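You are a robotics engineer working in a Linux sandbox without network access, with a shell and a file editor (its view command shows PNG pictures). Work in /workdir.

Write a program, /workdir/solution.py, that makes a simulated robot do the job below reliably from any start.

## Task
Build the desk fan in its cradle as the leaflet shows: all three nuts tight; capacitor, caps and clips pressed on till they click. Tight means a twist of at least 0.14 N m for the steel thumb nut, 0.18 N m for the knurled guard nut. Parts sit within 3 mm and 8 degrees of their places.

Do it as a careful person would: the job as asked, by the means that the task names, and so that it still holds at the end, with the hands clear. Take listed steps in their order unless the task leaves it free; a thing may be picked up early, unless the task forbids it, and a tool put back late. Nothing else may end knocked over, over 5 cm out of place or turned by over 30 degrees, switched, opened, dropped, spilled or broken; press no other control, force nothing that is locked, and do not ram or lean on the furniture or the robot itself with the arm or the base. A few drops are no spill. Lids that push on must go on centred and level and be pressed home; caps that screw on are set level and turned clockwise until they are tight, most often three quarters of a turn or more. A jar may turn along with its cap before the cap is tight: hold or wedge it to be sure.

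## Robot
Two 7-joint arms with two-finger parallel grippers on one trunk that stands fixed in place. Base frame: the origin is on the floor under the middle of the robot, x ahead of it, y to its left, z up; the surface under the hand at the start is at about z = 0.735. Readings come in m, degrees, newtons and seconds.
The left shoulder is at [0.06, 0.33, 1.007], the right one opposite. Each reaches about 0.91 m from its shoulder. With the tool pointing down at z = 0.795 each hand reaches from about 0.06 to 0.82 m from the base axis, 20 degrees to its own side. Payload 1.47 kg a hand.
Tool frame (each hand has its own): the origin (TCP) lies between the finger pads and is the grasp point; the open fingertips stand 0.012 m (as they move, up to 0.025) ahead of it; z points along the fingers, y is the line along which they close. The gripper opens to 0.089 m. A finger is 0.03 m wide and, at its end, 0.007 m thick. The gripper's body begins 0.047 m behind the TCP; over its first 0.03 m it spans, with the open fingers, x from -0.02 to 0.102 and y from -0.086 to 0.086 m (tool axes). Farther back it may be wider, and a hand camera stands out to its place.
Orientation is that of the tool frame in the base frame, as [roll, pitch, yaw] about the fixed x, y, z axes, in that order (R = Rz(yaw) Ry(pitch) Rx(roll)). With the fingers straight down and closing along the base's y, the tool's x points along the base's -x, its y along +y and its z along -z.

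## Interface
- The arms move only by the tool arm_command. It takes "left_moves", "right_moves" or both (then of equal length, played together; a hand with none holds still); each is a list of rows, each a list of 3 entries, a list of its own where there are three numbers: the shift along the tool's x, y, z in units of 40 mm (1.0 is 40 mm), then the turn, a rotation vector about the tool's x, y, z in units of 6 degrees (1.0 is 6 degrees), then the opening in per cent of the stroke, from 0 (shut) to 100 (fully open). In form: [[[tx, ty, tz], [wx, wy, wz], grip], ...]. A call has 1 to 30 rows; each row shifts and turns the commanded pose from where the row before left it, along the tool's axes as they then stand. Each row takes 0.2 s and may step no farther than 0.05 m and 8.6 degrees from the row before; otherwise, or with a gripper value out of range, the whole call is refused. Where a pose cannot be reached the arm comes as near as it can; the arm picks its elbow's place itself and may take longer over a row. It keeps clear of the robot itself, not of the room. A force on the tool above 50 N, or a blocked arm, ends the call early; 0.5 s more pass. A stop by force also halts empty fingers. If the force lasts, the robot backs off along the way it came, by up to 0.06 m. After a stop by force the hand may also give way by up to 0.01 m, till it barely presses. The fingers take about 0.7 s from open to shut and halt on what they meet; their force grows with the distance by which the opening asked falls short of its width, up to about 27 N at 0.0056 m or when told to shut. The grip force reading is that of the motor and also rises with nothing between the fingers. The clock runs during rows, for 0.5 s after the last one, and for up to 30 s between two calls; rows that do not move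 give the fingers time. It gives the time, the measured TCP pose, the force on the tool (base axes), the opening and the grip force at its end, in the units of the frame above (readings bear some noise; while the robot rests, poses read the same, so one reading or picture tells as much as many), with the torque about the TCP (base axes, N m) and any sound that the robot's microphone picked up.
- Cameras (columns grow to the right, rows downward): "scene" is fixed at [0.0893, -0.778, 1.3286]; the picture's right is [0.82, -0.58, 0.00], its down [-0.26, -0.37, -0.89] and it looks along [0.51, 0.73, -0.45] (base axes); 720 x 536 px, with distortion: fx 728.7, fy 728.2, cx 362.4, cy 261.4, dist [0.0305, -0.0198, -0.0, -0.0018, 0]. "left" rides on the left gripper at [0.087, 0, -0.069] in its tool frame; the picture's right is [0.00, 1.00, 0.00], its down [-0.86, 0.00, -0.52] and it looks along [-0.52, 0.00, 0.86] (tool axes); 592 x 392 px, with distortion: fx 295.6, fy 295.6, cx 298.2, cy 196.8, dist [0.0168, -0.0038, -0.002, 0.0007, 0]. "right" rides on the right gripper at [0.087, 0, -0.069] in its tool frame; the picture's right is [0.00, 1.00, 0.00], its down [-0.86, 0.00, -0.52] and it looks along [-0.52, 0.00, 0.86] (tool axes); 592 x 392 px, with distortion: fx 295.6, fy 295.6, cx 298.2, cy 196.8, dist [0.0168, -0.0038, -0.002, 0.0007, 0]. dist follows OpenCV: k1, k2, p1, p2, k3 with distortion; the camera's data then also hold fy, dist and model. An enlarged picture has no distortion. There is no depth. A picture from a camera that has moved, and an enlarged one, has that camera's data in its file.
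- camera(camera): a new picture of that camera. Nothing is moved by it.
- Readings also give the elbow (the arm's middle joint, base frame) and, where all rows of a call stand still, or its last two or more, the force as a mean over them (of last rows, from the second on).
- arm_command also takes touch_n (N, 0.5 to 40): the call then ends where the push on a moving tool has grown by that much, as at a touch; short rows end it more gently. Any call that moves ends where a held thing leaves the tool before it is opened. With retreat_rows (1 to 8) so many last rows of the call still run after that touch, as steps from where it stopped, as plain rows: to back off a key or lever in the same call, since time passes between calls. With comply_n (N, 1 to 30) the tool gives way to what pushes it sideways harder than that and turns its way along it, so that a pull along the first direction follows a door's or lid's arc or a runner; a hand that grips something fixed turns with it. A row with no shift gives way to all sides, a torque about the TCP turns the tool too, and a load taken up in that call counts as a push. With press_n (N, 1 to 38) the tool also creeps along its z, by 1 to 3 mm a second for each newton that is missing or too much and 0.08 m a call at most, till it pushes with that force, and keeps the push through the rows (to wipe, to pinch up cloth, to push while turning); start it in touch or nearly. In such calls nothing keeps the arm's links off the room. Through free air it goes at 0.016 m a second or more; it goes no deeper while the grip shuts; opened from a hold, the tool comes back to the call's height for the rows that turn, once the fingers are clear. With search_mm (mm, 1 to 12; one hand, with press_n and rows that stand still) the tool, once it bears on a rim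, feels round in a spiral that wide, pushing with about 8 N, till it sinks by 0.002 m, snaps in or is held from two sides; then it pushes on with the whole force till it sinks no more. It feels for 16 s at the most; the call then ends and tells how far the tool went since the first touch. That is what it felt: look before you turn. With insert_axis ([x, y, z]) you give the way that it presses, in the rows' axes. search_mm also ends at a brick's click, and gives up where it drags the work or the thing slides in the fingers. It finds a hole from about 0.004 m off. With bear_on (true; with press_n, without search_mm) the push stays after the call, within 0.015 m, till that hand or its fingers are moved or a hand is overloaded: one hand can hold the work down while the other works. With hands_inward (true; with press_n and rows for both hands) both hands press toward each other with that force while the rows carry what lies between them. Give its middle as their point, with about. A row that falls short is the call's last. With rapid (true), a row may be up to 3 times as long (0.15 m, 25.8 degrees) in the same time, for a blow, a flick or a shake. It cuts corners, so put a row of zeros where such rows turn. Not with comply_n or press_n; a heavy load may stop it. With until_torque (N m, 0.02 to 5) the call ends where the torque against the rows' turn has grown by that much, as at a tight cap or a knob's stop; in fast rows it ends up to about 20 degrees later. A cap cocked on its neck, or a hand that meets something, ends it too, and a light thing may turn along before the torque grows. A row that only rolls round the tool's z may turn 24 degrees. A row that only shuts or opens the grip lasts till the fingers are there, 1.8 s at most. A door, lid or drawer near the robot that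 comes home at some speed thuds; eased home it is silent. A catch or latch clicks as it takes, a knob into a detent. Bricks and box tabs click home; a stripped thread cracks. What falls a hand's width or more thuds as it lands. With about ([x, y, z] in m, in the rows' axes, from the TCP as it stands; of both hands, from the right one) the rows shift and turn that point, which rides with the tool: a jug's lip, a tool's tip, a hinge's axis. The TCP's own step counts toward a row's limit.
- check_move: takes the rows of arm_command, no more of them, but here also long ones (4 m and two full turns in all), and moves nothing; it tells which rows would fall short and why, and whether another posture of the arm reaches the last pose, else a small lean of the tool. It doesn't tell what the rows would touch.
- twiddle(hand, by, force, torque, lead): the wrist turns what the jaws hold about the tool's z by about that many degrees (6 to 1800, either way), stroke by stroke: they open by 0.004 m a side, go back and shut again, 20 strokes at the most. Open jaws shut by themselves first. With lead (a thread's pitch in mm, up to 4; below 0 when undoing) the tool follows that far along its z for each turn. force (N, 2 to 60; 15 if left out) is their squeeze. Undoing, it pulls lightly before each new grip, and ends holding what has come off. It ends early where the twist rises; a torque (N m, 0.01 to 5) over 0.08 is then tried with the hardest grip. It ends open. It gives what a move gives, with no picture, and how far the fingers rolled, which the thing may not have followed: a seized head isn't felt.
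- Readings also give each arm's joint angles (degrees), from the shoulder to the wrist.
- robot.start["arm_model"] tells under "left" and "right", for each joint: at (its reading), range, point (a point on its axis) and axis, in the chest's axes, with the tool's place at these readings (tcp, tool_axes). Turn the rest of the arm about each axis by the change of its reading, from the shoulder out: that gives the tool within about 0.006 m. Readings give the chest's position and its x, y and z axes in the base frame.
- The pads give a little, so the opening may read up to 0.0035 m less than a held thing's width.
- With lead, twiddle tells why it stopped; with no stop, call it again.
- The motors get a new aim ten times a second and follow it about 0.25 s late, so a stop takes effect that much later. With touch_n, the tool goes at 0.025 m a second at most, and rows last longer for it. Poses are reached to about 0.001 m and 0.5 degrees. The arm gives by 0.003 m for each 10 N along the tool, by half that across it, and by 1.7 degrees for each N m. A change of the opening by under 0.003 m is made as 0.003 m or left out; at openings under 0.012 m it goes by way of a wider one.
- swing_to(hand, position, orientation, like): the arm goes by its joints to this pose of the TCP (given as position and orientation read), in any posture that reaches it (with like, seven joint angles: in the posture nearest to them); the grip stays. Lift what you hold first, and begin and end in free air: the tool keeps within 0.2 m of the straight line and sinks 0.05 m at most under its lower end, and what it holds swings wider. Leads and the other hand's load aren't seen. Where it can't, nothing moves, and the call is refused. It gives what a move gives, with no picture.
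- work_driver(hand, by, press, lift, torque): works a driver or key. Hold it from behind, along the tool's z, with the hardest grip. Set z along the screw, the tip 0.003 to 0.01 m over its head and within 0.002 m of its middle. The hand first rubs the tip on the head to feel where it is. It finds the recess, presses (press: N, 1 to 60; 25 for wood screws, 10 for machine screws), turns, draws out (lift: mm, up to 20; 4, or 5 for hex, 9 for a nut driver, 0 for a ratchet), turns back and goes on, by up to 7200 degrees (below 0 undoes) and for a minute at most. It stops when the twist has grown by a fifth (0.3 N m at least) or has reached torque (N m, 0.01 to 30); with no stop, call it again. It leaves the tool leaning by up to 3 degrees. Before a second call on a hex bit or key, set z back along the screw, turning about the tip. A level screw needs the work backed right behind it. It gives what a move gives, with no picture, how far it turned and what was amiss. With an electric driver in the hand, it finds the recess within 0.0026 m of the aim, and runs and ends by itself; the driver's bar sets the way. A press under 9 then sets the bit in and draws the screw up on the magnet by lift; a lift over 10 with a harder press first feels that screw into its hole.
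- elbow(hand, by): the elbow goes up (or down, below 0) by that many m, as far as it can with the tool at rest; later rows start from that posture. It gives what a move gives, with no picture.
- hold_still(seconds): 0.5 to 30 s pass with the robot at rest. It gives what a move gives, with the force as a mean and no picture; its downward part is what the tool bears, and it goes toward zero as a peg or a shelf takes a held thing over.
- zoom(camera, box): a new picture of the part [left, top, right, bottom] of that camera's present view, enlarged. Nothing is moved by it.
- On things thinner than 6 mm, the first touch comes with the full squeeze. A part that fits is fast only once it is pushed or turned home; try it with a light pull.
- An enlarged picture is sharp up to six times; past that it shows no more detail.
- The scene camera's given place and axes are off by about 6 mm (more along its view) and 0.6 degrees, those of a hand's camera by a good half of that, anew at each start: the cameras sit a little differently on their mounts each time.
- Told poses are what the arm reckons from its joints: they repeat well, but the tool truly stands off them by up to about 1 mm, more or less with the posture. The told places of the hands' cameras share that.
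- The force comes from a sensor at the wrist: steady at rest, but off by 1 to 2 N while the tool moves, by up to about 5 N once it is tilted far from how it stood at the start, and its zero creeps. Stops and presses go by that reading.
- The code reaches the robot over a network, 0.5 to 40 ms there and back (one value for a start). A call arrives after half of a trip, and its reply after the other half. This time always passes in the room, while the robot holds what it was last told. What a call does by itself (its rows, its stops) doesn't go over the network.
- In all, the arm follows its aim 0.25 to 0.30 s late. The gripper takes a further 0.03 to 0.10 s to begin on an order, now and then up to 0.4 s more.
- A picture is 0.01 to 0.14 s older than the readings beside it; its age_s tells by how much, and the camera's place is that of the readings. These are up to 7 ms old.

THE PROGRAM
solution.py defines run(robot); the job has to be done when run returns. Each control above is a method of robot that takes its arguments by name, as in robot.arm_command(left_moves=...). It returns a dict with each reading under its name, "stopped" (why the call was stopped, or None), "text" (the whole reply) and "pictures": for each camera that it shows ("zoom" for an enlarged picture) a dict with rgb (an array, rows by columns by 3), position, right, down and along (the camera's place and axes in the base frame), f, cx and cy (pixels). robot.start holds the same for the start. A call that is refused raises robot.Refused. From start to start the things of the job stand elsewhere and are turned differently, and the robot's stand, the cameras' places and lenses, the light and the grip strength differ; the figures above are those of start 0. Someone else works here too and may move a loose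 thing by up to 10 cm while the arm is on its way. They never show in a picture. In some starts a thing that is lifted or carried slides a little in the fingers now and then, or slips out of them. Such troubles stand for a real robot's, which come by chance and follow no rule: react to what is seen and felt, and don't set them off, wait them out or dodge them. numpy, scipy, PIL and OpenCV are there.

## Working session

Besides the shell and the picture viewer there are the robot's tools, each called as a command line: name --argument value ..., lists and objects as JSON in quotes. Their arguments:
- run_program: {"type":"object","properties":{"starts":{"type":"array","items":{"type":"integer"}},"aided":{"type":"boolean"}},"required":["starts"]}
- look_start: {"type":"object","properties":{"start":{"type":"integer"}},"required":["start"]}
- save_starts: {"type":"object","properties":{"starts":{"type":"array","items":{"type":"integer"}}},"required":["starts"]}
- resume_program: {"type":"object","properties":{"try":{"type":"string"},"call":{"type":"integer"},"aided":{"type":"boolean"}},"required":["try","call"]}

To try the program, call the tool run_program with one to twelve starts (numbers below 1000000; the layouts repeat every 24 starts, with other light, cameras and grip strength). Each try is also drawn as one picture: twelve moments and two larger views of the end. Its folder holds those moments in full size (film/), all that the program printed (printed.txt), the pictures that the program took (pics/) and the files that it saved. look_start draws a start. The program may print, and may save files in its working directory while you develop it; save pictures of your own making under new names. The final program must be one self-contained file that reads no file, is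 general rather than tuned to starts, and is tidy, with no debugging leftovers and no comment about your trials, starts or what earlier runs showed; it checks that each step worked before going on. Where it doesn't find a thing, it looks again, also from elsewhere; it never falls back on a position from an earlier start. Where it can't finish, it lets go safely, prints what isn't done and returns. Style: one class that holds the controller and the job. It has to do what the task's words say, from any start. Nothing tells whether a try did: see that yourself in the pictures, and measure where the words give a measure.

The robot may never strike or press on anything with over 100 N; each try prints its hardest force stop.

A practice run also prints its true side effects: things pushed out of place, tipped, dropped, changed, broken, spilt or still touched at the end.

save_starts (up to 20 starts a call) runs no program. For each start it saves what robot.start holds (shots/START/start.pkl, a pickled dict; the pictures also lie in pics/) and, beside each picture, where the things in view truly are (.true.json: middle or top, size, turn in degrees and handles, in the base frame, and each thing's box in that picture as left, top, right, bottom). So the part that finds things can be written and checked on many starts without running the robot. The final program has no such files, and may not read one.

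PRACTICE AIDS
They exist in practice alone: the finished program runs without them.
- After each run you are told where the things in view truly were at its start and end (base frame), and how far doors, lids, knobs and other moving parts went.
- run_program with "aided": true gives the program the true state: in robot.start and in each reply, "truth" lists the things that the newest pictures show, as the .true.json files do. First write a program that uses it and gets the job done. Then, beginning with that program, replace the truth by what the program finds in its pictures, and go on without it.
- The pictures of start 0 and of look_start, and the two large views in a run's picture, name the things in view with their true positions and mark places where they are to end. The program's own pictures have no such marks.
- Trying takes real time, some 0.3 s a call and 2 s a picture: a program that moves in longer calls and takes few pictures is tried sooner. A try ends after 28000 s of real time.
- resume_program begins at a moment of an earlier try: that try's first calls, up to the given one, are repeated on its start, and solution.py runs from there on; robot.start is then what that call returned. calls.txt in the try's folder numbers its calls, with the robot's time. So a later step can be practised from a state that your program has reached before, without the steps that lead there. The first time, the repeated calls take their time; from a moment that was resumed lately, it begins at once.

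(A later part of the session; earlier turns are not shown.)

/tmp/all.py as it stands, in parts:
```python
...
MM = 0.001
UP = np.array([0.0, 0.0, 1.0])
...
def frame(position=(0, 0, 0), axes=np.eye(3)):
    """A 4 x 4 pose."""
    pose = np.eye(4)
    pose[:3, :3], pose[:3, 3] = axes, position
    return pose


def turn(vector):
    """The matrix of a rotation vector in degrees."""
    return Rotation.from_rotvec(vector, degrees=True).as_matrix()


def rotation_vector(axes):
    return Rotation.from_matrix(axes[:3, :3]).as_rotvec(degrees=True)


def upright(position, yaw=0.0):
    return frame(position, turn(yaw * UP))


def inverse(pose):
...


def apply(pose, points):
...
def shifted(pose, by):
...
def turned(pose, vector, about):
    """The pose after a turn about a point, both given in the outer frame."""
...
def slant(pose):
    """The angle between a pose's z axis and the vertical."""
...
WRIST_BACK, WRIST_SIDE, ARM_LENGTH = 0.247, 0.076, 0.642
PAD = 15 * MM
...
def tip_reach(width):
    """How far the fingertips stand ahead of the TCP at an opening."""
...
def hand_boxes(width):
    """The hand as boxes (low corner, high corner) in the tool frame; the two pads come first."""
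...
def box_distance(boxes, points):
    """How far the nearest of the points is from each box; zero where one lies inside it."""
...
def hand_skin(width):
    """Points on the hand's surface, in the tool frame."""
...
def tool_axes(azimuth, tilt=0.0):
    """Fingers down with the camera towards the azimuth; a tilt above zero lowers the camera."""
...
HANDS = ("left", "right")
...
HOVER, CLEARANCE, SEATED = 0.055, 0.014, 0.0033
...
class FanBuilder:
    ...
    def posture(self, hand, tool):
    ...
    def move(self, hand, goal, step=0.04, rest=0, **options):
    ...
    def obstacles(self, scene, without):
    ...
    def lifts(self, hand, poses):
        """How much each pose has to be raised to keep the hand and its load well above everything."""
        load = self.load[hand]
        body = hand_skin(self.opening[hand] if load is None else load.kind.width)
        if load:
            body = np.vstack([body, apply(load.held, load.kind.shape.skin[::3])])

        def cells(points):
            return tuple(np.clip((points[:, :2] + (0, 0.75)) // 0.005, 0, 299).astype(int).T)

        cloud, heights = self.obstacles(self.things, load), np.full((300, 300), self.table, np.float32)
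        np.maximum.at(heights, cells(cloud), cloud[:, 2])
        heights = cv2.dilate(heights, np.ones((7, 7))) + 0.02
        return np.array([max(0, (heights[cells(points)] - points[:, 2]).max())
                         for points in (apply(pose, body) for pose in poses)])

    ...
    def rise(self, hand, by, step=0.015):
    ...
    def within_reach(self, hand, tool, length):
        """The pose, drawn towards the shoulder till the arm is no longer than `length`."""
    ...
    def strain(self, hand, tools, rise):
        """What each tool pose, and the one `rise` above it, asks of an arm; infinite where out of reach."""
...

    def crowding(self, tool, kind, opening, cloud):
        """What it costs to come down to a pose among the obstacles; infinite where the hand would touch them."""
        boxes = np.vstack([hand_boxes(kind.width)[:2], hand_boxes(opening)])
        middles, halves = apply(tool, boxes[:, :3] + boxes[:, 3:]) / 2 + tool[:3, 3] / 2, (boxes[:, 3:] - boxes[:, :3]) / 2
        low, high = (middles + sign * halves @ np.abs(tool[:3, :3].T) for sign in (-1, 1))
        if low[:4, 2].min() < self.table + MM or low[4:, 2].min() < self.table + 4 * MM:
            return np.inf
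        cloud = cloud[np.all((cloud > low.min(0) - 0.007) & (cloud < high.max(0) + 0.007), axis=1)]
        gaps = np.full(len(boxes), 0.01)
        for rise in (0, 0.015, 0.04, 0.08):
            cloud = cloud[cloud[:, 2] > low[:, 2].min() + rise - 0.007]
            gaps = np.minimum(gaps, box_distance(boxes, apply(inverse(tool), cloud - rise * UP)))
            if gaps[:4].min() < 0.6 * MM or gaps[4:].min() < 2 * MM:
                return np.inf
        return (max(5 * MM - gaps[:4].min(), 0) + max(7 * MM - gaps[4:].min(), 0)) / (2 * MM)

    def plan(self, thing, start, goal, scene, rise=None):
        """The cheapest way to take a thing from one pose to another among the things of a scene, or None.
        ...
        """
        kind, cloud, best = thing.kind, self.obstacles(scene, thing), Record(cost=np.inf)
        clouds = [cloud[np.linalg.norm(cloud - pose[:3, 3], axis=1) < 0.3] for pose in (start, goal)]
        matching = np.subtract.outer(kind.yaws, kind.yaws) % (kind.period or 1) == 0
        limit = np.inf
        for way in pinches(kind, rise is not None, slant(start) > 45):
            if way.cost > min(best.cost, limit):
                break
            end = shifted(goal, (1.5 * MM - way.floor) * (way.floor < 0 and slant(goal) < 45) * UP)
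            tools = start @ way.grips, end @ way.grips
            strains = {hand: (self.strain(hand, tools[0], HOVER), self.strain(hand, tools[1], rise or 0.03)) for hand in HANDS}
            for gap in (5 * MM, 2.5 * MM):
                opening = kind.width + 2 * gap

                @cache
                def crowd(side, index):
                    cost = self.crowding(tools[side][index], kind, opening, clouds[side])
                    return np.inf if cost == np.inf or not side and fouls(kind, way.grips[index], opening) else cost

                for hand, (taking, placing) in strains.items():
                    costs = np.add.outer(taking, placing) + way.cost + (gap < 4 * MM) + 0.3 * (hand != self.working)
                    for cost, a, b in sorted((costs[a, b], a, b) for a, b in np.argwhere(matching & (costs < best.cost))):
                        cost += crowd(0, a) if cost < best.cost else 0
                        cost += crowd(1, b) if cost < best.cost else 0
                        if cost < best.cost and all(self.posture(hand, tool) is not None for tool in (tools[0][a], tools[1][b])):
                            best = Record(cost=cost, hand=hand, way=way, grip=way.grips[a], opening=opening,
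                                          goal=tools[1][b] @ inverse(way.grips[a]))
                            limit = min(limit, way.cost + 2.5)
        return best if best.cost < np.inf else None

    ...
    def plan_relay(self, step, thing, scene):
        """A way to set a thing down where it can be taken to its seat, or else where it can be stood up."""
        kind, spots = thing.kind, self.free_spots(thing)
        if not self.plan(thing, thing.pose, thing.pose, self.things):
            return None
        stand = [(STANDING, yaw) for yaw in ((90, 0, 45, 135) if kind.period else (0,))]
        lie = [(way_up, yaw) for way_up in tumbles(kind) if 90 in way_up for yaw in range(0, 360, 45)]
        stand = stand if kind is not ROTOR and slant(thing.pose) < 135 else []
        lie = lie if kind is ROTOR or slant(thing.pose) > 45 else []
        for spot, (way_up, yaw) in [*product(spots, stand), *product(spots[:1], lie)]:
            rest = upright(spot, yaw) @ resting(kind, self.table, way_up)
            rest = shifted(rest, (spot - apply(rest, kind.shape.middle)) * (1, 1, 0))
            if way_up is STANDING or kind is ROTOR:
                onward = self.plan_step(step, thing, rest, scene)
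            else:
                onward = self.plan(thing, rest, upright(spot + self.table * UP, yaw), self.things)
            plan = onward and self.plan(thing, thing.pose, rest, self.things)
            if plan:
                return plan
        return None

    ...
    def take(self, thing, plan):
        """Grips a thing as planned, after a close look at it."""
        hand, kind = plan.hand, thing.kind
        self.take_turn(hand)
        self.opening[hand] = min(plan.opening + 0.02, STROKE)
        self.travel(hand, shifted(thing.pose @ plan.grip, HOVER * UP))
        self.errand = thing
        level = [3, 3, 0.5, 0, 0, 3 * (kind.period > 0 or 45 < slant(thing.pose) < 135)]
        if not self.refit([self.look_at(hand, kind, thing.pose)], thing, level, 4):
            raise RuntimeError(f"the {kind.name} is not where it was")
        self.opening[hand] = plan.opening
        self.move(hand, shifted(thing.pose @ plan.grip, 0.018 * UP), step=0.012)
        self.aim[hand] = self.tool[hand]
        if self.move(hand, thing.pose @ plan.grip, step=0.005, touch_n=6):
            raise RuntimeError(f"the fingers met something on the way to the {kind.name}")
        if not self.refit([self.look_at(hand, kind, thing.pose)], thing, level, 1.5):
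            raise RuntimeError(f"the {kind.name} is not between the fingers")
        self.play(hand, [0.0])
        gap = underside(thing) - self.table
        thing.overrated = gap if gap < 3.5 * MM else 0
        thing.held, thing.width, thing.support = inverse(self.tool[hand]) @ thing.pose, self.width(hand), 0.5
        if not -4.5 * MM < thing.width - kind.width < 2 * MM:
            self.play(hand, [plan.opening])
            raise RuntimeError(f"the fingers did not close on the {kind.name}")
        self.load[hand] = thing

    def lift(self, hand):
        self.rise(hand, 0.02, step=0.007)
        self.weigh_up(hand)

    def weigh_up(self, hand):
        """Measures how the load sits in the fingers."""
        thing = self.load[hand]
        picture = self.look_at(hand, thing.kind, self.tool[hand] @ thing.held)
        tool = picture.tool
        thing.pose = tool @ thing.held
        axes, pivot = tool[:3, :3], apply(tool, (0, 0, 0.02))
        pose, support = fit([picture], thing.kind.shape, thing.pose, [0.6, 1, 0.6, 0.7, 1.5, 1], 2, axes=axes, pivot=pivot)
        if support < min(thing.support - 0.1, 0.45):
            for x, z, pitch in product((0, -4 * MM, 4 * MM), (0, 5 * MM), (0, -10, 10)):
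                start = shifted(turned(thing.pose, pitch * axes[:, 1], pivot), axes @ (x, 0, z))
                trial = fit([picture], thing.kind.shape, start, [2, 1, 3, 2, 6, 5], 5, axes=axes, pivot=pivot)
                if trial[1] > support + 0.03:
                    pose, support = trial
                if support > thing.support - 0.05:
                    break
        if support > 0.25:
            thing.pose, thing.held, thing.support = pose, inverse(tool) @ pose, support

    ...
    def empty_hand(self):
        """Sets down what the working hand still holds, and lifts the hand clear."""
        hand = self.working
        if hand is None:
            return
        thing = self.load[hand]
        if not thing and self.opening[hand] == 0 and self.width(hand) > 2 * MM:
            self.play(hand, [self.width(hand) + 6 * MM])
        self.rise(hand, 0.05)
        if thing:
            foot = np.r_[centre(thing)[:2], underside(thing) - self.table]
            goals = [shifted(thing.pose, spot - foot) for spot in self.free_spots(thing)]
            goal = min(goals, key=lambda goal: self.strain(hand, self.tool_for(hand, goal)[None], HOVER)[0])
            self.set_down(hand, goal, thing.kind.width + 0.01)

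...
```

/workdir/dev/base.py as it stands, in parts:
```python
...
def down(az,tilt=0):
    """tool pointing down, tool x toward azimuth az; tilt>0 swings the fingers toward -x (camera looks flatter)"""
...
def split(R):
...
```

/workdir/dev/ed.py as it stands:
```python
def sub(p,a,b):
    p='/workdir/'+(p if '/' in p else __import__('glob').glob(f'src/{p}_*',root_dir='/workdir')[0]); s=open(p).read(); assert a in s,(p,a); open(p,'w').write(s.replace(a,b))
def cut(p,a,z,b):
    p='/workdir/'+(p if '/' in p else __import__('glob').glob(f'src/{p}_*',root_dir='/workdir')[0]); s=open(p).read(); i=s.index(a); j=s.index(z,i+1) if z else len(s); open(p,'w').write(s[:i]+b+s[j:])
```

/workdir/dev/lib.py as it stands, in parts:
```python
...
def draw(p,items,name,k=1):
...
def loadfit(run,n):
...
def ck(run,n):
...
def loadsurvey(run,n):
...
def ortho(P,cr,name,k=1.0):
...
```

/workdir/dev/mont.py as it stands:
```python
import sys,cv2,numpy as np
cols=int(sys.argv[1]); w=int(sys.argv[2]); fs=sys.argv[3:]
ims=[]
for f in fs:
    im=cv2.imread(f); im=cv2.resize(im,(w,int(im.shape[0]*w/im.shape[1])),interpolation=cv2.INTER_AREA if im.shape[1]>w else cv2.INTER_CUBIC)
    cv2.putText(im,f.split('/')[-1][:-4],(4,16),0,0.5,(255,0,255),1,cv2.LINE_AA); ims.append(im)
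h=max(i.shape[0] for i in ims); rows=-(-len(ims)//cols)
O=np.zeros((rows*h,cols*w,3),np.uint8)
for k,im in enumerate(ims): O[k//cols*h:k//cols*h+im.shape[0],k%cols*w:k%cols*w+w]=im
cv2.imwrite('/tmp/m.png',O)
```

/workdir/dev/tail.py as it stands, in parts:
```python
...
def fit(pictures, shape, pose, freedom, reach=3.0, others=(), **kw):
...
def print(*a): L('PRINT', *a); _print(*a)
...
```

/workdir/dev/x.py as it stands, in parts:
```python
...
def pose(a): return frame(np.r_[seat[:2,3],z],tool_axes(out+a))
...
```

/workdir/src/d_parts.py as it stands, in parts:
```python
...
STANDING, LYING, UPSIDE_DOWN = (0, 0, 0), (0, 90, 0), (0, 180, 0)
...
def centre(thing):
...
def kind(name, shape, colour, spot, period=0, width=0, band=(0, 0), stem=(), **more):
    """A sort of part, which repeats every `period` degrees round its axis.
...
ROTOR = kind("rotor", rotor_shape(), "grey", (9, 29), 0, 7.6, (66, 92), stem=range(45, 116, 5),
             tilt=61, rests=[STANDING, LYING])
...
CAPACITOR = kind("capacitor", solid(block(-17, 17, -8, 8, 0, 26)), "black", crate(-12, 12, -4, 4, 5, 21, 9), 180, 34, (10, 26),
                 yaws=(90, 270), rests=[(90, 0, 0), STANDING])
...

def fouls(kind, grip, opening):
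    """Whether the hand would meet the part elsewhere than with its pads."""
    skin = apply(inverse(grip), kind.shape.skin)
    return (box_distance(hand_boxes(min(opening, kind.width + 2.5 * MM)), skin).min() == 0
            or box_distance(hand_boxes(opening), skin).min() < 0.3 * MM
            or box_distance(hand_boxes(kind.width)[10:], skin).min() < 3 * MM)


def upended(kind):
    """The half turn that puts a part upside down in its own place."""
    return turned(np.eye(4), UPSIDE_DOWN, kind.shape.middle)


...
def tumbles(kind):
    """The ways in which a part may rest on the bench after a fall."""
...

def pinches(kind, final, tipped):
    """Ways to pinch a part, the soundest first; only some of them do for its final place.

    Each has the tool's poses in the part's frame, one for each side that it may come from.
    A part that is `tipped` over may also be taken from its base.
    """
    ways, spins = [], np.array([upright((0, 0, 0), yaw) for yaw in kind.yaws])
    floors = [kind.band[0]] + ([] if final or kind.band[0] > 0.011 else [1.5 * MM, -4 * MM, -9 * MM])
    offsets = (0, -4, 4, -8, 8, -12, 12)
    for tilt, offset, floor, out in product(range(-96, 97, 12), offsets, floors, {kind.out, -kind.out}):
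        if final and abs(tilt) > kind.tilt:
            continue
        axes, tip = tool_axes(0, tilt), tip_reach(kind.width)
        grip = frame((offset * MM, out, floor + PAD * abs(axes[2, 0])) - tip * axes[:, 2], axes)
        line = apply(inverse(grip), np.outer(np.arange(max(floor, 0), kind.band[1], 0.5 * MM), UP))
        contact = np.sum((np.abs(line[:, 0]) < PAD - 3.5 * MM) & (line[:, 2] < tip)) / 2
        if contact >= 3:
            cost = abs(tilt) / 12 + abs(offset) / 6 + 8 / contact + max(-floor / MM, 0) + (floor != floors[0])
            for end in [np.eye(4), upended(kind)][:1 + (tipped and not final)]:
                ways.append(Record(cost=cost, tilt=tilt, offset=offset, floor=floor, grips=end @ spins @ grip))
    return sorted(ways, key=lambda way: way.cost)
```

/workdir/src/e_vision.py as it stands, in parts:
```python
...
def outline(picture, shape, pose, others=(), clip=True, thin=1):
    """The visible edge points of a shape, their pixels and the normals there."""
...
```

```bash
cd /workdir && dev/ev 022_start11 | head -70
```

```text
STEP 0 bronze bush clock 165.10 real 242
 relay capacitor (([360., -120]), 0)
 take capacitor [350.1 -213.7 742.2] (right, 7.2, -48, -4, 1.5
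 relay guard nut (([520., 100]), 0)
 take guard nut [630.6 33 739.9] (left, 1.4, 0, 0, 2.0
 relay spinner cap (([400., 120]), 0)
 take spinner cap [683 -41.5 741.6] (right, 2.1, 0, 0, 3.0
 DROP spinner cap at [96 48 83] row 11 of 23
! spinner cap was dropped on purpose.
 hunt1 spinner cap 5 8s 0.62 [99 47 9] s0; 0.26 [-63 20 6] s123; 0.21 [-48 -41 8] s118
 hunt2 spinner cap 5 4s 0.60 [99 47 9] s0
 RETRIEVE spinner cap (([99., 47., 9]), 0, 0.6) TRUE (([99., 48., 8]), 0, 153.0)
 hunt3 capacitor 5 3s 0.45 [-400 60 15] s17; 0.32 [-302 49 17] s90; 0.30 [387 7 19] s59
 hunt4 capacitor 5 3s 0.23 [-403 139 8] s81; 0.10 [-403 64 10] s32
 hunt5 capacitor 5 6s 0.17 [-303 74 11] s92
 hunt6 capacitor 5 3s 0.23 [390 77 9] s62; 0.11 [387 7 8] s90
 hunt7 capacitor 16 3s 0.27 [-313 105 27] s93; 0.26 [-405 -190 18] s65; 0.25 [-424 -211 5] s79
 hunt8 capacitor 5 3s 0.31 [-407 88 13] s0; 0.29 [-313 106 8] s90
 hunt9 capacitor 4 3s 0.23 [-407 -193 17] s35; 0.12 [-426 -133 17] s90
 hunt10 capacitor 3 3s 0.15 [-420 -211 -5] s92
 hunt11 capacitor 16 4s 0.60 [-63 232 14] s0; 0.33 [-411 138 9] s113; 0.30 [-314 112 60] s58
 hunt12 capacitor 5 5s 0.50 [-63 232 14] s0
 RETRIEVE capacitor (([-63., 232., 14]), 0, 0.5) TRUE (([-63., 232., 14]), 0, 90.0)
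 relay guard clip (([360., -220]), 0)
 take guard clip [553.4 -137.9 742.2] (right, 3.2, 0, -8, 4.0
 take bronze bush [496.1 -291.1 740.3] (right, 3.8, 0, 0, 7.3
 insert 36s height 23.29
STEP 1 oil wick ring clock 711.10 real 974
 take oil wick ring [587.3 -220.5 738.3] (right, 3.3, 0, 0, 1.5
 DROP oil wick ring at [0 0 48] row 13 of 15
! oil wick ring was dropped on purpose.
 hunt13 oil wick ring 5 7s 0.32 [-20 2 13] s41; 0.24 [-1 1 35] s7; 0.22 [-28 -20 12] s57
 hunt14 oil wick ring 5 4s 0.21 [-19 2 21] s0; 0.20 [-1 0 35] s3
 hunt15 oil wick ring 5 3s 0.20 [-1 0 35] s4; 0.15 [-15 -10 20] s0
 hunt16 oil wick ring 5 3s 0.20 [-2 -1 35] s2; 0.16 [-28 -17 11] s65
 hunt17 oil wick ring 16 7s 0.33 [-19 -4 20] s0; 0.26 [-6 7 39] s90; 0.22 [-27 -7 50] s95
 hunt18 oil wick ring 5 5s 0.20 [-1 0 35] s3; 0.19 [-19 -4 21] s0
 hunt19 oil wick ring 5 4s 0.19 [-1 0 36] s4; 0.16 [-15 -9 20] s0
 hunt20 oil wick ring 5 3s 0.22 [32 -1 103] s56; 0.19 [-1 0 31] s2; 0.14 [-26 -7 20] s0
 hunt21 oil wick ring 16 6s 0.29 [-8 3 16] s39; 0.25 [1 -12 33] s94; 0.22 [-27 2 70] s82
 hunt22 oil wick ring 5 4s 0.24 [-7 1 18] s57
 hunt23 oil wick ring 5 3s 0.21 [39 0 92] s35; 0.18 [-1 -0 27] s4; 0.12 [38 -0 20] s0
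 hunt24 oil wick ring 5 3s 0.22 [-0 0 25] s2; 0.17 [-26 2 20] s0; 0.11 [-27 3 70] s94
 RETRIEVE oil wick ring None TRUE (([-15., -1., 33]), 26, -114.0)
 HELPED hunt25 0.52 26
 hunt26 capacitor 5 3s 0.35 [372 -59 32] s96; 0.27 [312 -69 17] s90; 0.24 [-405 65 17] s91
 hunt27 capacitor 5 3s 0.24 [391 10 12] s16; 0.12 [374 -62 32] s55
 hunt28 capacitor 5 5s 0.16 [316 -78 7] s28
 hunt29 capacitor 5 3s 0.24 [-406 129 14] s58; 0.09 [-403 65 19] s57
 hunt30 capacitor 16 4s 0.32 [-312 109 29] s98; 0.26 [390 79 14] s57; 0.24 [-424 -210 5] s79
 hunt31 capacitor 5 4s 0.30 [-407 98 13] s0; 0.29 [-313 108 8] s90
 hunt32 capacitor 5 4s 0.17 [389 30 8] s90; 0.15 [391 80 17] s90
 hunt33 capacitor 3 2s 0.13 [-422 -211 1] s88
 hunt34 capacitor 16 6s 0.59 [-63 233 14] s0; 0.36 [-411 138 9] s69; 0.29 [-314 113 60] s57
 hunt35 capacitor 5 8s 0.48 [-63 232 15] s0
 RETRIEVE capacitor (([-63., 232., 15]), 0, 0.48) TRUE (([-63., 232., 14]), 0, 90.0)
 take oil wick ring [590.8 -72 767.6] (right, 5.8, 12, -4, 1.5
 insert 9s height 22.44
STEP 2 stator clock 1523.10 real 1845
 take stator [481.5 -374.7 752.5] (right, 0.5, 0, 0, 11.0
 DROP stator at [-264 92 39] row 3 of 22
! stator was dropped on purpose.
 hunt36 stator 5 7s 0.25 [-13 34 34] s0; 0.20 [-387 323 18] s0; 0.20 [-253 -285 4] s13
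 hunt37 stator 5 8s 0.55 [-290 91 20] s0; 0.09 [-396 165 23] s62
 RETRIEVE stator (([-290., 91., 20]), 0, 0.55) TRUE (([-289., 91., 19]), 0, -129.0)
 take stator [499.7 -347.2 754 ] (right, 0.5, 0, 0, 11.0
 insert 15s height 32.08
STEP 3 rotor clock 1630.00 real 1960
 take rotor [640.7 -215.5 751.1] (right, 9.8, -60, -4, 66.0
 insert 16s height 19.44
```

```bash
cd /workdir && for s in 5 3 12; do echo "== $s"; W=110 dev/ev 022_start$s | grep -v "hunt\|relay\| take \|no way\|no room\|on purpose"; done; for s in 5 11; do W=150 dev/ls 022_start$s "STEP 3" | sed -E 's/ T [-0-9.]* / /' | tail -22; done
```

```text
== 5
STEP 0 bronze bush clock 185.20 real 285
 DROP bronze bush at [-10 33 63] row 4 of 12
 RETRIEVE bronze bush (([-47., 71., 9]), 90, 0.56) TRUE (([-47., 73., 8]), 90, 90.0)
SKIPPED the bronze bush could not be fitted
STEP 1 oil wick ring clock 1008.40 real 1546
 DROP oil wick ring at [-24 -76 13] row 1 of 4
 RETRIEVE oil wick ring (([-26., -76., 5]), 0, 0.59) TRUE (([-26., -75., 5]), 0, -119.0)
 insert 25s height 20.28
STEP 2 stator clock 1113.50 real 1651
 DROP stator at [0 0 108] row 14 of 17
 RETRIEVE stator (([-74., 161., 19]), 0, 0.56) TRUE (([-74., 162., 19]), 0, -44.0)
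 RETRIEVE guard clip (([24., 154., 9]), 0, 0.5) TRUE {}
 RETRIEVE thumb nut (([-41., 214., 7]), 0, 0.64) TRUE (([-40., 216., 7]), 0, -160.0)
 insert 11s height 32.25
STEP 3 rotor clock 1305.20 real 1877
 insert 22s height 21.80
PRINT The fan is built.
END clock 1359.90 real 1926
== 3
STEP 0 bronze bush clock 162.90 real 245
 insert 22s height 21.43
STEP 1 oil wick ring clock 223.80 real 341
 DROP oil wick ring at [35 67 69] row 7 of 16
 RETRIEVE oil wick ring (([35., 108., 5]), 0, 0.56) TRUE (([35., 108., 5]), 180, -67.0)
 insert 55s height 20.49
STEP 2 stator clock 342.30 real 518
 DROP stator at [-96 112 48] row 4 of 18
 RETRIEVE stator (([-118., 115., 19]), 0, 0.51) TRUE {}
 insert 20s height 31.79
STEP 3 rotor clock 471.20 real 693
 DROP front guard at [-407 246 60] row 20 of 27
 RETRIEVE front guard (([-399., 228., 29]), 4, 0.4) TRUE {}
PRINT Stopped: the rotor could not be fitted Not fitted: rotor, thrust collar, spacer sleeve, spacer sleeve, e
END clock 1196.30 real 1669
== 12
STEP 0 bronze bush clock 149.80 real 193
! fingers did not close on the bronze bush.
 RETRIEVE bronze bush (([109., 110., 7]), 0, 0.63) TRUE (([109., 111., 7]), 0, -82.0)
 RETRIEVE stator (([-148., 262., 19]), 0, 0.53) TRUE (([-147., 262., 19]), 0, 161.0)
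 RETRIEVE thumb nut (([-116., 11., 7]), 0, 0.62) TRUE (([-116., 11., 7]), 0, -13.0)
 DROP bronze bush at [109 111 20] row 3 of 4
 RETRIEVE bronze bush (([109., 109., 7]), 0, 0.65) TRUE (([109., 110., 7]), 0, -72.0)
 RETRIEVE thumb nut (([-116., 11., 7]), 0, 0.62) TRUE (([-116., 11., 7]), 0, -13.0)
 insert 14s height 20.93
STEP 1 oil wick ring clock 1018.70 real 1335
 DROP oil wick ring at [-107 -118 13] row 1 of 4
 RETRIEVE oil wick ring (([-109., -118., 5]), 0, 0.62) TRUE (([-109., -118., 5]), 0, -47.0)
 RETRIEVE rotor None TRUE (([-25., -140., 18]), 90, 90.0)
 insert 18s height 20.49
STEP 2 stator clock 1430.40 real 1757
 DROP stator at [-32 58 95] row 13 of 20
 RETRIEVE stator (([-133., 142., 19]), 0, 0.39) TRUE (([-133., 143., 19]), 180, 169.0)
 RETRIEVE thumb nut (([4., 176., 7]), 0, 0.62) TRUE (([4., 176., 7]), 0, 31.0)
 RETRIEVE capacitor (([45., 241., 14]), 0, 0.47) TRUE (([46., 242., 14]), 0, 90.0)
 insert 22s height 32.09
STEP 3 rotor clock 1888.10 real 2201
! guard clip has slipped out of the fingers.
 RETRIEVE guard clip (([90., 75., 9]), 0, 0.5) TRUE {}
 DROP thumb nut at [-97 122 20] row 6 of 10
 RETRIEVE thumb nut (([-130., 98., 7]), 180, 0.55) TRUE (([-129., 99., 7]), 180, 31.0)
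 RETRIEVE end bell (([-297., 126., 21]), 0, 0.49) TRUE (([-297., 127., 20]), 0, -100.0)
 RETRIEVE capacitor None TRUE (([46., 242., 14]), 0, 90.0)
PRINT Stopped: the rotor could not be fitted Not fitted: rotor, thrust collar, spacer sleeve, spacer sleeve, e
END clock 3024.10 real 3733
STEP 3 rotor clock 1305.20 real 1877
 take rotor [398.3 79.8 750.4] (left, 5.2, 36, 0, 66.0, open, 18, az, -179, 60)
 fit200 take rotor sup 0.24 col 0.88 d [0.3 -0.3 0.2] [0. -0. -0.2] at [135.2 252.3 16.8] slant 90.00
 fit201 take rotor sup 0.26 col 0.74 d [-0.7 -0.2 0.2] [-0. 0. -0.2] at [135.2 252.9 17. ] slant 90.00
 fit202 weigh_up rotor sup 0.32 col 0.74 d [0. -0. 0.] [-0.2 -0.7 0.3] at [135.3 253.6 35.7] slant 89.22
 fit203 weigh_up rotor sup 0.40 col 0.82 d [0.4 -0.3 0.4] [-0.1 -0.4 0.1] at [-0.7 0.6 82.2] slant 0.29
 fit204 sight cradle sup 0.37 col 0.00 d [-0.1 0. 0. ] [0. 0. 0.1] at [0. 0.1 0. ] slant 0.00
 insert 22s height 21.80
 fit205 fit_part rotor sup 0.45 col 0.88 d [-0.4 0.5 0.6] [0.6 -0.5 0. ] at [0.5 0.4 22.1] slant 0.83
PRINT The fan is built.
END clock 1359.90 real 1926
STEP 3 rotor clock 1630.00 real 1960
 take rotor [640.7 -215.5 751.1] (right, 9.8, -60, -4, 66.0, open, 18, az, -88, 30)
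 fit47 take rotor sup 0.35 col 1.00 d [-1.6 2. 0.4] [0. 0. -0.5] at [-96.3 -46.9 17.2] slant 90.00
 fit48 take rotor sup 0.37 col 1.00 d [0.1 0.5 0.1] [0. 0. 0.] at [-95.8 -47. 17.3] slant 90.00
 fit49 weigh_up rotor sup 0.24 col 0.77 d [-0.4 0.7 -0.3] [-0.1 0.9 -0.1] at [-96.4 -46.4 36.6] slant 89.10
 fit50 weigh_up rotor sup 0.30 col 0.86 d [-0.8 0.1 -0.8] [0. -0.8 0. ] at [-1.8 2.6 82.6] slant 0.94
 fit51 sight cradle sup 0.62 col 0.00 d [0.1 0. -0.1] [0. 0. -0.1] at [0. -0.1 -0.1] slant 0.00
 insert 16s height 19.44
 fit52 fit_part rotor sup 0.32 col 0.35 d [0.1 -0.7 0.1] [-0.3 0.2 0. ] at [-0.7 -0.1 21.6] slant 0.37
PRINT The fan is built.
END clock 1667.80 real 1995
```

```bash
cd /workdir && ALL=1 W=150 dev/ls 022_start11 "fit50" | sed -E 's/ T [-0-9.]* / /' | tail -16; python3 dev/mont.py 3 560 runs/022_start11/f049.jpg runs/022_start11/f050.jpg runs/022_start11/f052.jpg
```

```text
 fit50 weigh_up rotor sup 0.30 col 0.86 d [-0.8 0.1 -0.8] [0. -0.8 0. ] at [-1.8 2.6 82.6] slant 0.94
 fit51 sight cradle sup 0.62 col 0.00 d [0.1 0. -0.1] [0. 0. -0.1] at [0. -0.1 -0.1] slant 0.00
 #815 r 1 t 1651.70 [574.6 -66.3 908.9] F [-0.1, 0.7, -2.2] az 31 j3 -11 w 7.60 27.50 
 #816 r 4 {touch_n: 5} t 1653.00 [574.7 -66.7 901.5] F [-0.2, 0.7, -2.2] az 31 j3 -12 w 7.60 27.80 
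 #817 r 14 {touch_n: 6} t 1656.40 [575.4 -64.8 849. ] F [1.0, 1.4, -1.7] az 30 j3 -24 w 7.60 28.00 
 insert 16s height 19.44
 #818 r 1 t 1657.30 [575.4 -64.8 849. ] F [-0.3, 0.5, -0.7] az 30 j3 -24 w 17.30 0.10 
 #819 r 5 t 1658.90 [575.6 -65.8 899.6] F [-0.3, 0.6, -0.6] az 30 j3 -21 w 17.30 0.10 
 fit52 fit_part rotor sup 0.32 col 0.35 d [0.1 -0.7 0.1] [-0.3 0.2 0. ] at [-0.7 -0.1 21.6] slant 0.37
PRINT The fan is built.
 #821 r 5 t 1660.50 [575.4 -65.5 949.9] F [-0.2, 0.6, -0.7] az 30 j3 -12 w 17.30 0.00 
 #822 r 28 t 1666.70 [398.5 -519.3 1059.1] F [-0.3, 1.2, -0.6] az 0 j3 -12 w 88.80 0.00 
 #823 swing r 0 t 1667.80 [399.5 -519.8 1059. ] F [-0.4, 1.2, -0.5] az 0 j3 0 w 88.80 0.10 
END clock 1667.80 real 1995
```

View /tmp/m.png

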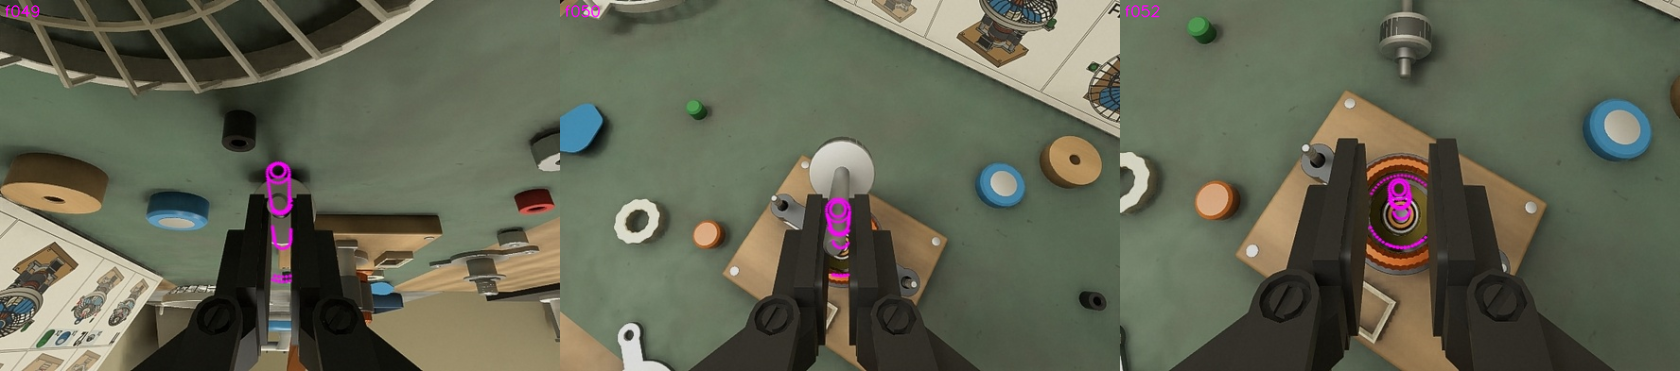

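```bash
cd /workdir && cat > /tmp/r10.py <<'E'
exec(open('/workdir/dev/lib.py').read())
from collections import Counter
for s in (3,12):
    b=ck(f'022_start{s}/',0); r=[t for t in b.things if t.kind is ROTOR]
    T,P=loadsurvey(f'022_start{s}',1); ortho(P,T[0].pose,f'/tmp/o{s}.png',.7)
    print(s,b.cradle.pose[:3,3],[((apply(inverse(b.cradle.pose),centre(t))*1000).round(),t.pose[:3,2],round(t.score,2)) for t in r])
    th=r[0]; cloud=b.obstacles(b.things,th); c=Counter(); ok=[]
    for way in pinches(ROTOR,False,True):
        tools=th.pose@way.grips
        for h in HANDS:
            st=b.strain(h,tools,HOVER)
            for a in np.flatnonzero(st<np.inf):
                if fouls(ROTOR,way.grips[a],ROTOR.width+.005): c['foul',way.tilt]+=1
                elif b.crowding(tools[a],ROTOR,ROTOR.width+.005,cloud)==np.inf: c['crowd',way.tilt]+=1
                elif b.posture(h,tools[a]) is None: c['post',way.tilt]+=1
                else: ok.append((h,way.tilt,way.offset))
    print(dict(c),ok)
E
OMP_NUM_THREADS=1 python3 /tmp/r10.py; python3 dev/mont.py 2 900 /tmp/o3.png /tmp/o12.png
```

```text
3 [0.64 0.09 0.73] [(array([ -44., -133.,   17.]), array([1.  , 0.04, 0.  ]), np.float64(0.31))]
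{('foul', -36): 10, ('foul', 36): 10, ('foul', -48): 10, ('foul', 48): 10, ('foul', -60): 10, ('foul', 60): 10, ('foul', -72): 8, ('foul', 72): 8} []
12 [ 0.64 -0.11  0.73] [(array([ -24., -129.,   17.]), array([1.  , 0.03, 0.  ]), np.float64(0.27))]
{('foul', -36): 10, ('foul', 36): 10, ('foul', -48): 10, ('foul', 48): 10, ('foul', -60): 5, ('foul', 60): 5, ('foul', 72): 4, ('foul', 84): 4} []
```

View /tmp/m.png

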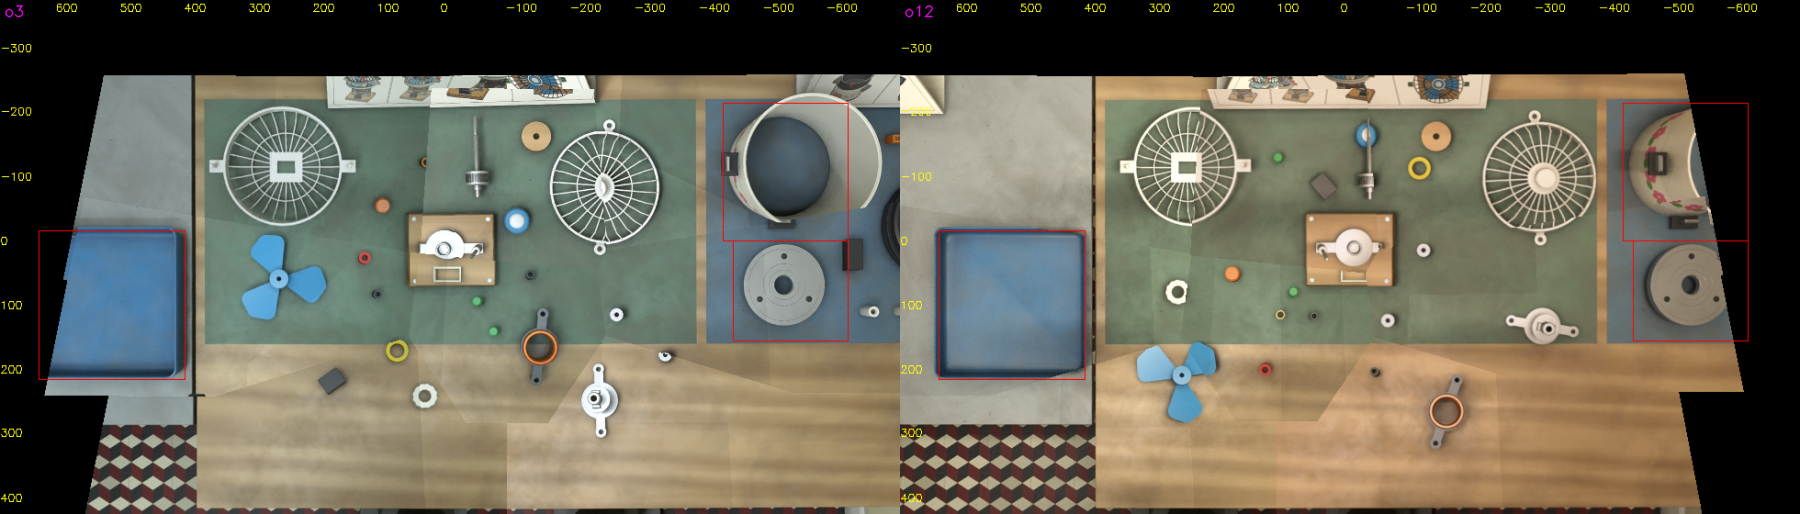

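```bash
cd /workdir && cat > /tmp/e.py <<'E'
exec(open('/workdir/dev/ed.py').read())
cut('d','def fouls(','def upended','''def fouls(kind, grip, width, opening):
    """Whether the hand would meet the part elsewhere than with its pads."""
    skin = apply(inverse(grip), kind.shape.skin)
    return (box_distance(hand_boxes(min(opening, width + 2.5 * MM)), skin).min() == 0
            or box_distance(hand_boxes(opening), skin).min() < 0.3 * MM
            or box_distance(hand_boxes(width)[10:], skin).min() < 3 * MM)


''')
cut('d','def pinches(',None,'''def holds(kind, final, tipped):
    """Where a part can be pinched: each hold's frame in the part, width, band of heights, tilts and cost.

    Only the first does for the final place. A part that is `tipped` over may be taken from its base or by its ends.
    """
    tilts = [tilt for tilt in range(-96, 97, 12) if not final or abs(tilt) <= kind.tilt]
    across, height = 2 * kind.shape.skin[:, 0].max(), 2 * kind.shape.middle[2]
    found = [(np.eye(4), kind.width, kind.band, tilts, 0)]
    if final:
        return found
    if kind is ROTOR:
        return found + [(frame(0.028 * UP, turn(rest)), across, (-0.01, 0.01), tilts, -3) for rest in (STANDING, UPSIDE_DOWN)]
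    if kind is CAPACITOR:
        found.append((upright((0, 0, 0), 90), 16 * MM, kind.band, tilts, 2))
    if tipped:
        found += [(upended(kind) @ place, *rest) for place, *rest in found]
    if tipped and LYING in tumbles(kind):
        found += [(frame(kind.shape.middle, turn([side, 0, 0])), height, (2 * MM - across / 2, across / 2),
                   tilts if kind.period else [0], 3) for side in (-90, 90)]
    return found


def pinches(kind, final, tipped):
    """Ways to pinch a part, the soundest first. Each has tool poses in the part's frame, one for each side."""
    ways, spins = [], np.array([upright((0, 0, 0), yaw) for yaw in kind.yaws])
    for place, width, (low, high), tilts, usual in holds(kind, final, tipped):
        floors = [low] + ([] if final or low > 0.011 else [1.5 * MM, -4 * MM, -9 * MM])
        for tilt, offset, floor, out in product(tilts, (0, -4, 4, -8, 8, -12, 12), floors, {kind.out, -kind.out}):
            axes, tip = tool_axes(0, tilt), tip_reach(width)
            grip = frame((offset * MM, out, floor + PAD * abs(axes[2, 0])) - tip * axes[:, 2], axes)
            line = apply(inverse(grip), np.outer(np.arange(max(floor, min(low, 0)), high, 0.5 * MM), UP))
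            contact = np.sum((np.abs(line[:, 0]) < PAD - 3.5 * MM + 2 * MM * (not final)) & (line[:, 2] < tip)) / 2
            if contact >= 3:
                cost = usual + abs(tilt) / 12 + abs(offset) / 6 + 8 / contact + (floor != low)
                ways.append(Record(cost=cost, tilt=tilt, offset=offset, floor=floor, width=width,
                                   grips=spins @ place @ grip))
    return sorted(ways, key=lambda way: way.cost)
''')
sub('h','def crowding(self, tool, kind, opening, cloud):','def crowding(self, tool, width, opening, cloud):')
sub('h','hand_boxes(kind.width)[:2], hand_boxes(opening)]','hand_boxes(width)[:2], hand_boxes(opening)]')
cut('h','            end = shifted(goal, (1.5 * MM - way.floor)','            for gap in','''            tools = start @ way.grips, goal @ way.grips
            corners = tools[1][:, 2, 3] + tools[1][:, 2, 2] * tip_reach(way.width) - PAD * np.abs(tools[1][:, 2, 0])
            fall = np.maximum(self.table + 1.5 * MM - corners, 0)
            tools[1][:, 2, 3] += fall
            falling = np.where(fall < 0.011, fall / MM, np.inf)
            strains = {hand: (self.strain(hand, tools[0], HOVER), self.strain(hand, tools[1], rise or 0.03) + falling)
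                       for hand in HANDS}
''')
sub('h','opening = kind.width + 2 * gap','opening = way.width + 2 * gap')
sub('h','self.crowding(tools[side][index], kind, opening, clouds[side])','self.crowding(tools[side][index], way.width, opening, clouds[side])')
sub('h','fouls(kind, way.grips[index], opening)','fouls(kind, way.grips[index], way.width, opening)')
sub('h','limit = min(limit, way.cost + 2.5)','limit = min(limit, max(way.cost + 2.5, cost - 6))')
sub('h','*product(spots[:1], lie)]','*product(spots[:2], lie)]')
sub('i','thing.width - kind.width < 2 * MM','thing.width - plan.way.width < 2 * MM')
sub('f','body = hand_skin(self.opening[hand] if load is None else load.kind.width)','body = hand_skin(round(self.opening[hand] if load is None else load.width, 3))')
sub('i','thing.kind.width + 0.01)','thing.width + 0.01)')
# rotor: room to hang, wide search for its swing
sub('i','''        self.rise(hand, 0.02, step=0.007)
        self.weigh_up(hand)
''','''        """Lifts the load; a rotor that was lying gets room to swing down."""
        load = self.load[hand]
        self.rise(hand, 0.02, step=0.007)
        if load.kind is ROTOR and slant(load.pose) > 45 and load.width < 0.02:
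            self.move(hand, self.within_reach(hand, shifted(self.aim[hand], 0.06 * UP), ARM_LENGTH), step=0.02)
        self.weigh_up(hand)
''')
cut('i','        if support < min(thing.support - 0.1, 0.45):','        if support > 0.25:','''        slides = list(product((0, -4, 4), (0, 5), (0, -10, 10)))
        if thing.kind is ROTOR:
            slides += [(0, 0, pitch) for pitch in range(-65, 66, 6)]
        if thing.kind is ROTOR or support < min(thing.support - 0.1, 0.45):
            for x, z, pitch in slides:
                start = shifted(turned(thing.pose, pitch * axes[:, 1], pivot), axes @ (x, 0, z) * MM)
                trial = fit([picture], thing.kind.shape, start, [2, 1, 3, 2, 6, 5], 5, axes=axes, pivot=pivot)
                if trial[1] > support + 0.03:
                    pose, support = trial
''')
E
python3 /tmp/e.py; cat > /tmp/r11.py <<'E'
exec(open('/workdir/dev/lib.py').read())
for run,ns in (('022_start11',(49,50)),('022_start5',(202,203)),('021_start1',None),('021_start8',None)):
  if ns is None: ns=[int(l.split()[0][3:]) for l in open(f'runs/{run}/log.txt') if 'weigh_up rotor' in l]
  for n in ns:
    d=loadfit(run,n); p=d.pic; axes,pivot=p.tool[:3,:3],apply(p.tool,(0,0,.02)); R=[]
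    for x,z,pitch in list(product((0, -4, 4), (0, 5), (0, -10, 10)))+[(0,0,a) for a in range(-65,66,6)]:
        start=shifted(turned(d.pose,pitch*axes[:,1],pivot),axes@(x,0,z)*MM)
        T,s=fit([p],ROTOR.shape,start,[2,1,3,2,6,5],5,axes=axes,pivot=pivot)
        R.append((round(float(s),2),round(float(rotation_vector(T@inverse(d.pose))@axes[:,1])),len(outline(p,ROTOR.shape,T)[0]),T))
    R.sort(key=lambda r:-r[0]); print(run,n,[r[:3] for r in R[:7]])
    draw(p,[(ROTOR.shape,R[0][3])],f'/tmp/w{n}.png')
E
OMP_NUM_THREADS=1 python3 /tmp/r11.py; python3 dev/mont.py 3 560 /tmp/w49.png /tmp/w50.png /tmp/w203.png; OMP_NUM_THREADS=1 python3 dev/pl.py 022_start3 022_start12 022_start5 022_start11 10
```

```text
022_start11 49 [(0.49, 18, 116), (0.49, 18, 116), (0.36, 9, 146), (0.36, 22, 143), (0.32, 15, 149), (0.32, 26, 198), (0.31, -68, 149)]
022_start11 50 [(0.39, 33, 295), (0.38, 34, 296), (0.33, -65, 139), (0.32, -1, 150), (0.32, -2, 150), (0.32, 36, 289), (0.31, -1, 145)]
022_start5 202 [(0.35, -1, 315), (0.35, -1, 317), (0.35, -1, 315), (0.35, -1, 315), (0.35, -1, 316), (0.35, -1, 318), (0.35, -1, 318)]
022_start5 203 [(0.41, -1, 318), (0.41, -1, 319), (0.41, -1, 319), (0.41, 0, 321), (0.41, -2, 319), (0.41, -1, 318), (0.41, -1, 318)]
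021_start1 31 [(0.43, 1, 245), (0.42, 0, 256), (0.42, 0, 255), (0.42, 0, 255), (0.41, 1, 259), (0.4, -2, 282), (0.4, -2, 282)]
021_start1 32 [(0.44, 0, 261), (0.43, 2, 261), (0.42, -1, 274), (0.41, 3, 267), (0.41, -2, 274), (0.41, -1, 280), (0.4, 1, 241)]
021_start8 36 [(0.57, 0, 189), (0.56, 0, 189), (0.55, 0, 191), (0.55, 1, 192), (0.54, 1, 193), (0.45, 1, 201), (0.37, -3, 130)]
021_start8 37 [(0.62, 0, 190), (0.62, 0, 190), (0.59, 0, 193), (0.56, 1, 196), (0.45, 8, 213), (0.45, 4, 237), (0.43, 5, 231)]
022_start3 31s <rotor r72 90>90> <capacitor l36 90>0> l-12/7 l0/3 l0/1 r-48/5 l-12/3 l0/2 l0/2 l0/2 l0/2 r0/2 l12/3 l0/1 l0/1 l0/2 l12/3 r-12/4 l24/8 r-12/4 r24/6
022_start12 13s <rotor r72 90>90> <capacitor r-60 90>0> <badge cap r-24 0>0> r0/4 r0/4 r0/1 r36/5 r-12/3 r0/2 r0/2 r0/1 r0/1 r0/1 r12/3 l0/2 r0/3 r0/2 r0/1 r0/2 l-24/5 r24/5 r0/1
022_start5 26s <rotor r72 90>90> <capacitor l36 90>0> r0/5 r0/3 r0/1 l-48/5 r-12/3 r0/2 r0/2 r0/1 r0/1 r0/1 l12/3 l0/1 l0/1 l0/2 l24/5 r0/1 r0/3 r24/5 r24/5
022_start11 25s <capacitor r-48 90>0> <guard nut l0 0>0> <spinner c r0 0>0> <guard cli r0 0>0> r0/4 r0/3 r0/0 r-60/10 r-12/3 r0/2 r0/2 r0/1 r0/1 r0/1 r12/3 l0/2 l0/1 l0/2 l0/1 r0/1 l0/3 r0/4 r0/2
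10 63s <capacitor l48 90>90> <capacitor l-48 90>0> <guard cli r-24 0>0> r0/4 r0/3 r0/1 l-12/2 <guard nut l12 0>0> l-12/3 l0/2 r0/3 r0/1 r0/2 r0/1 l12/3 l0/1 r0/2 l0/2 l-24/7 r-12/3 l0/3 r-12/10 r24/5
```

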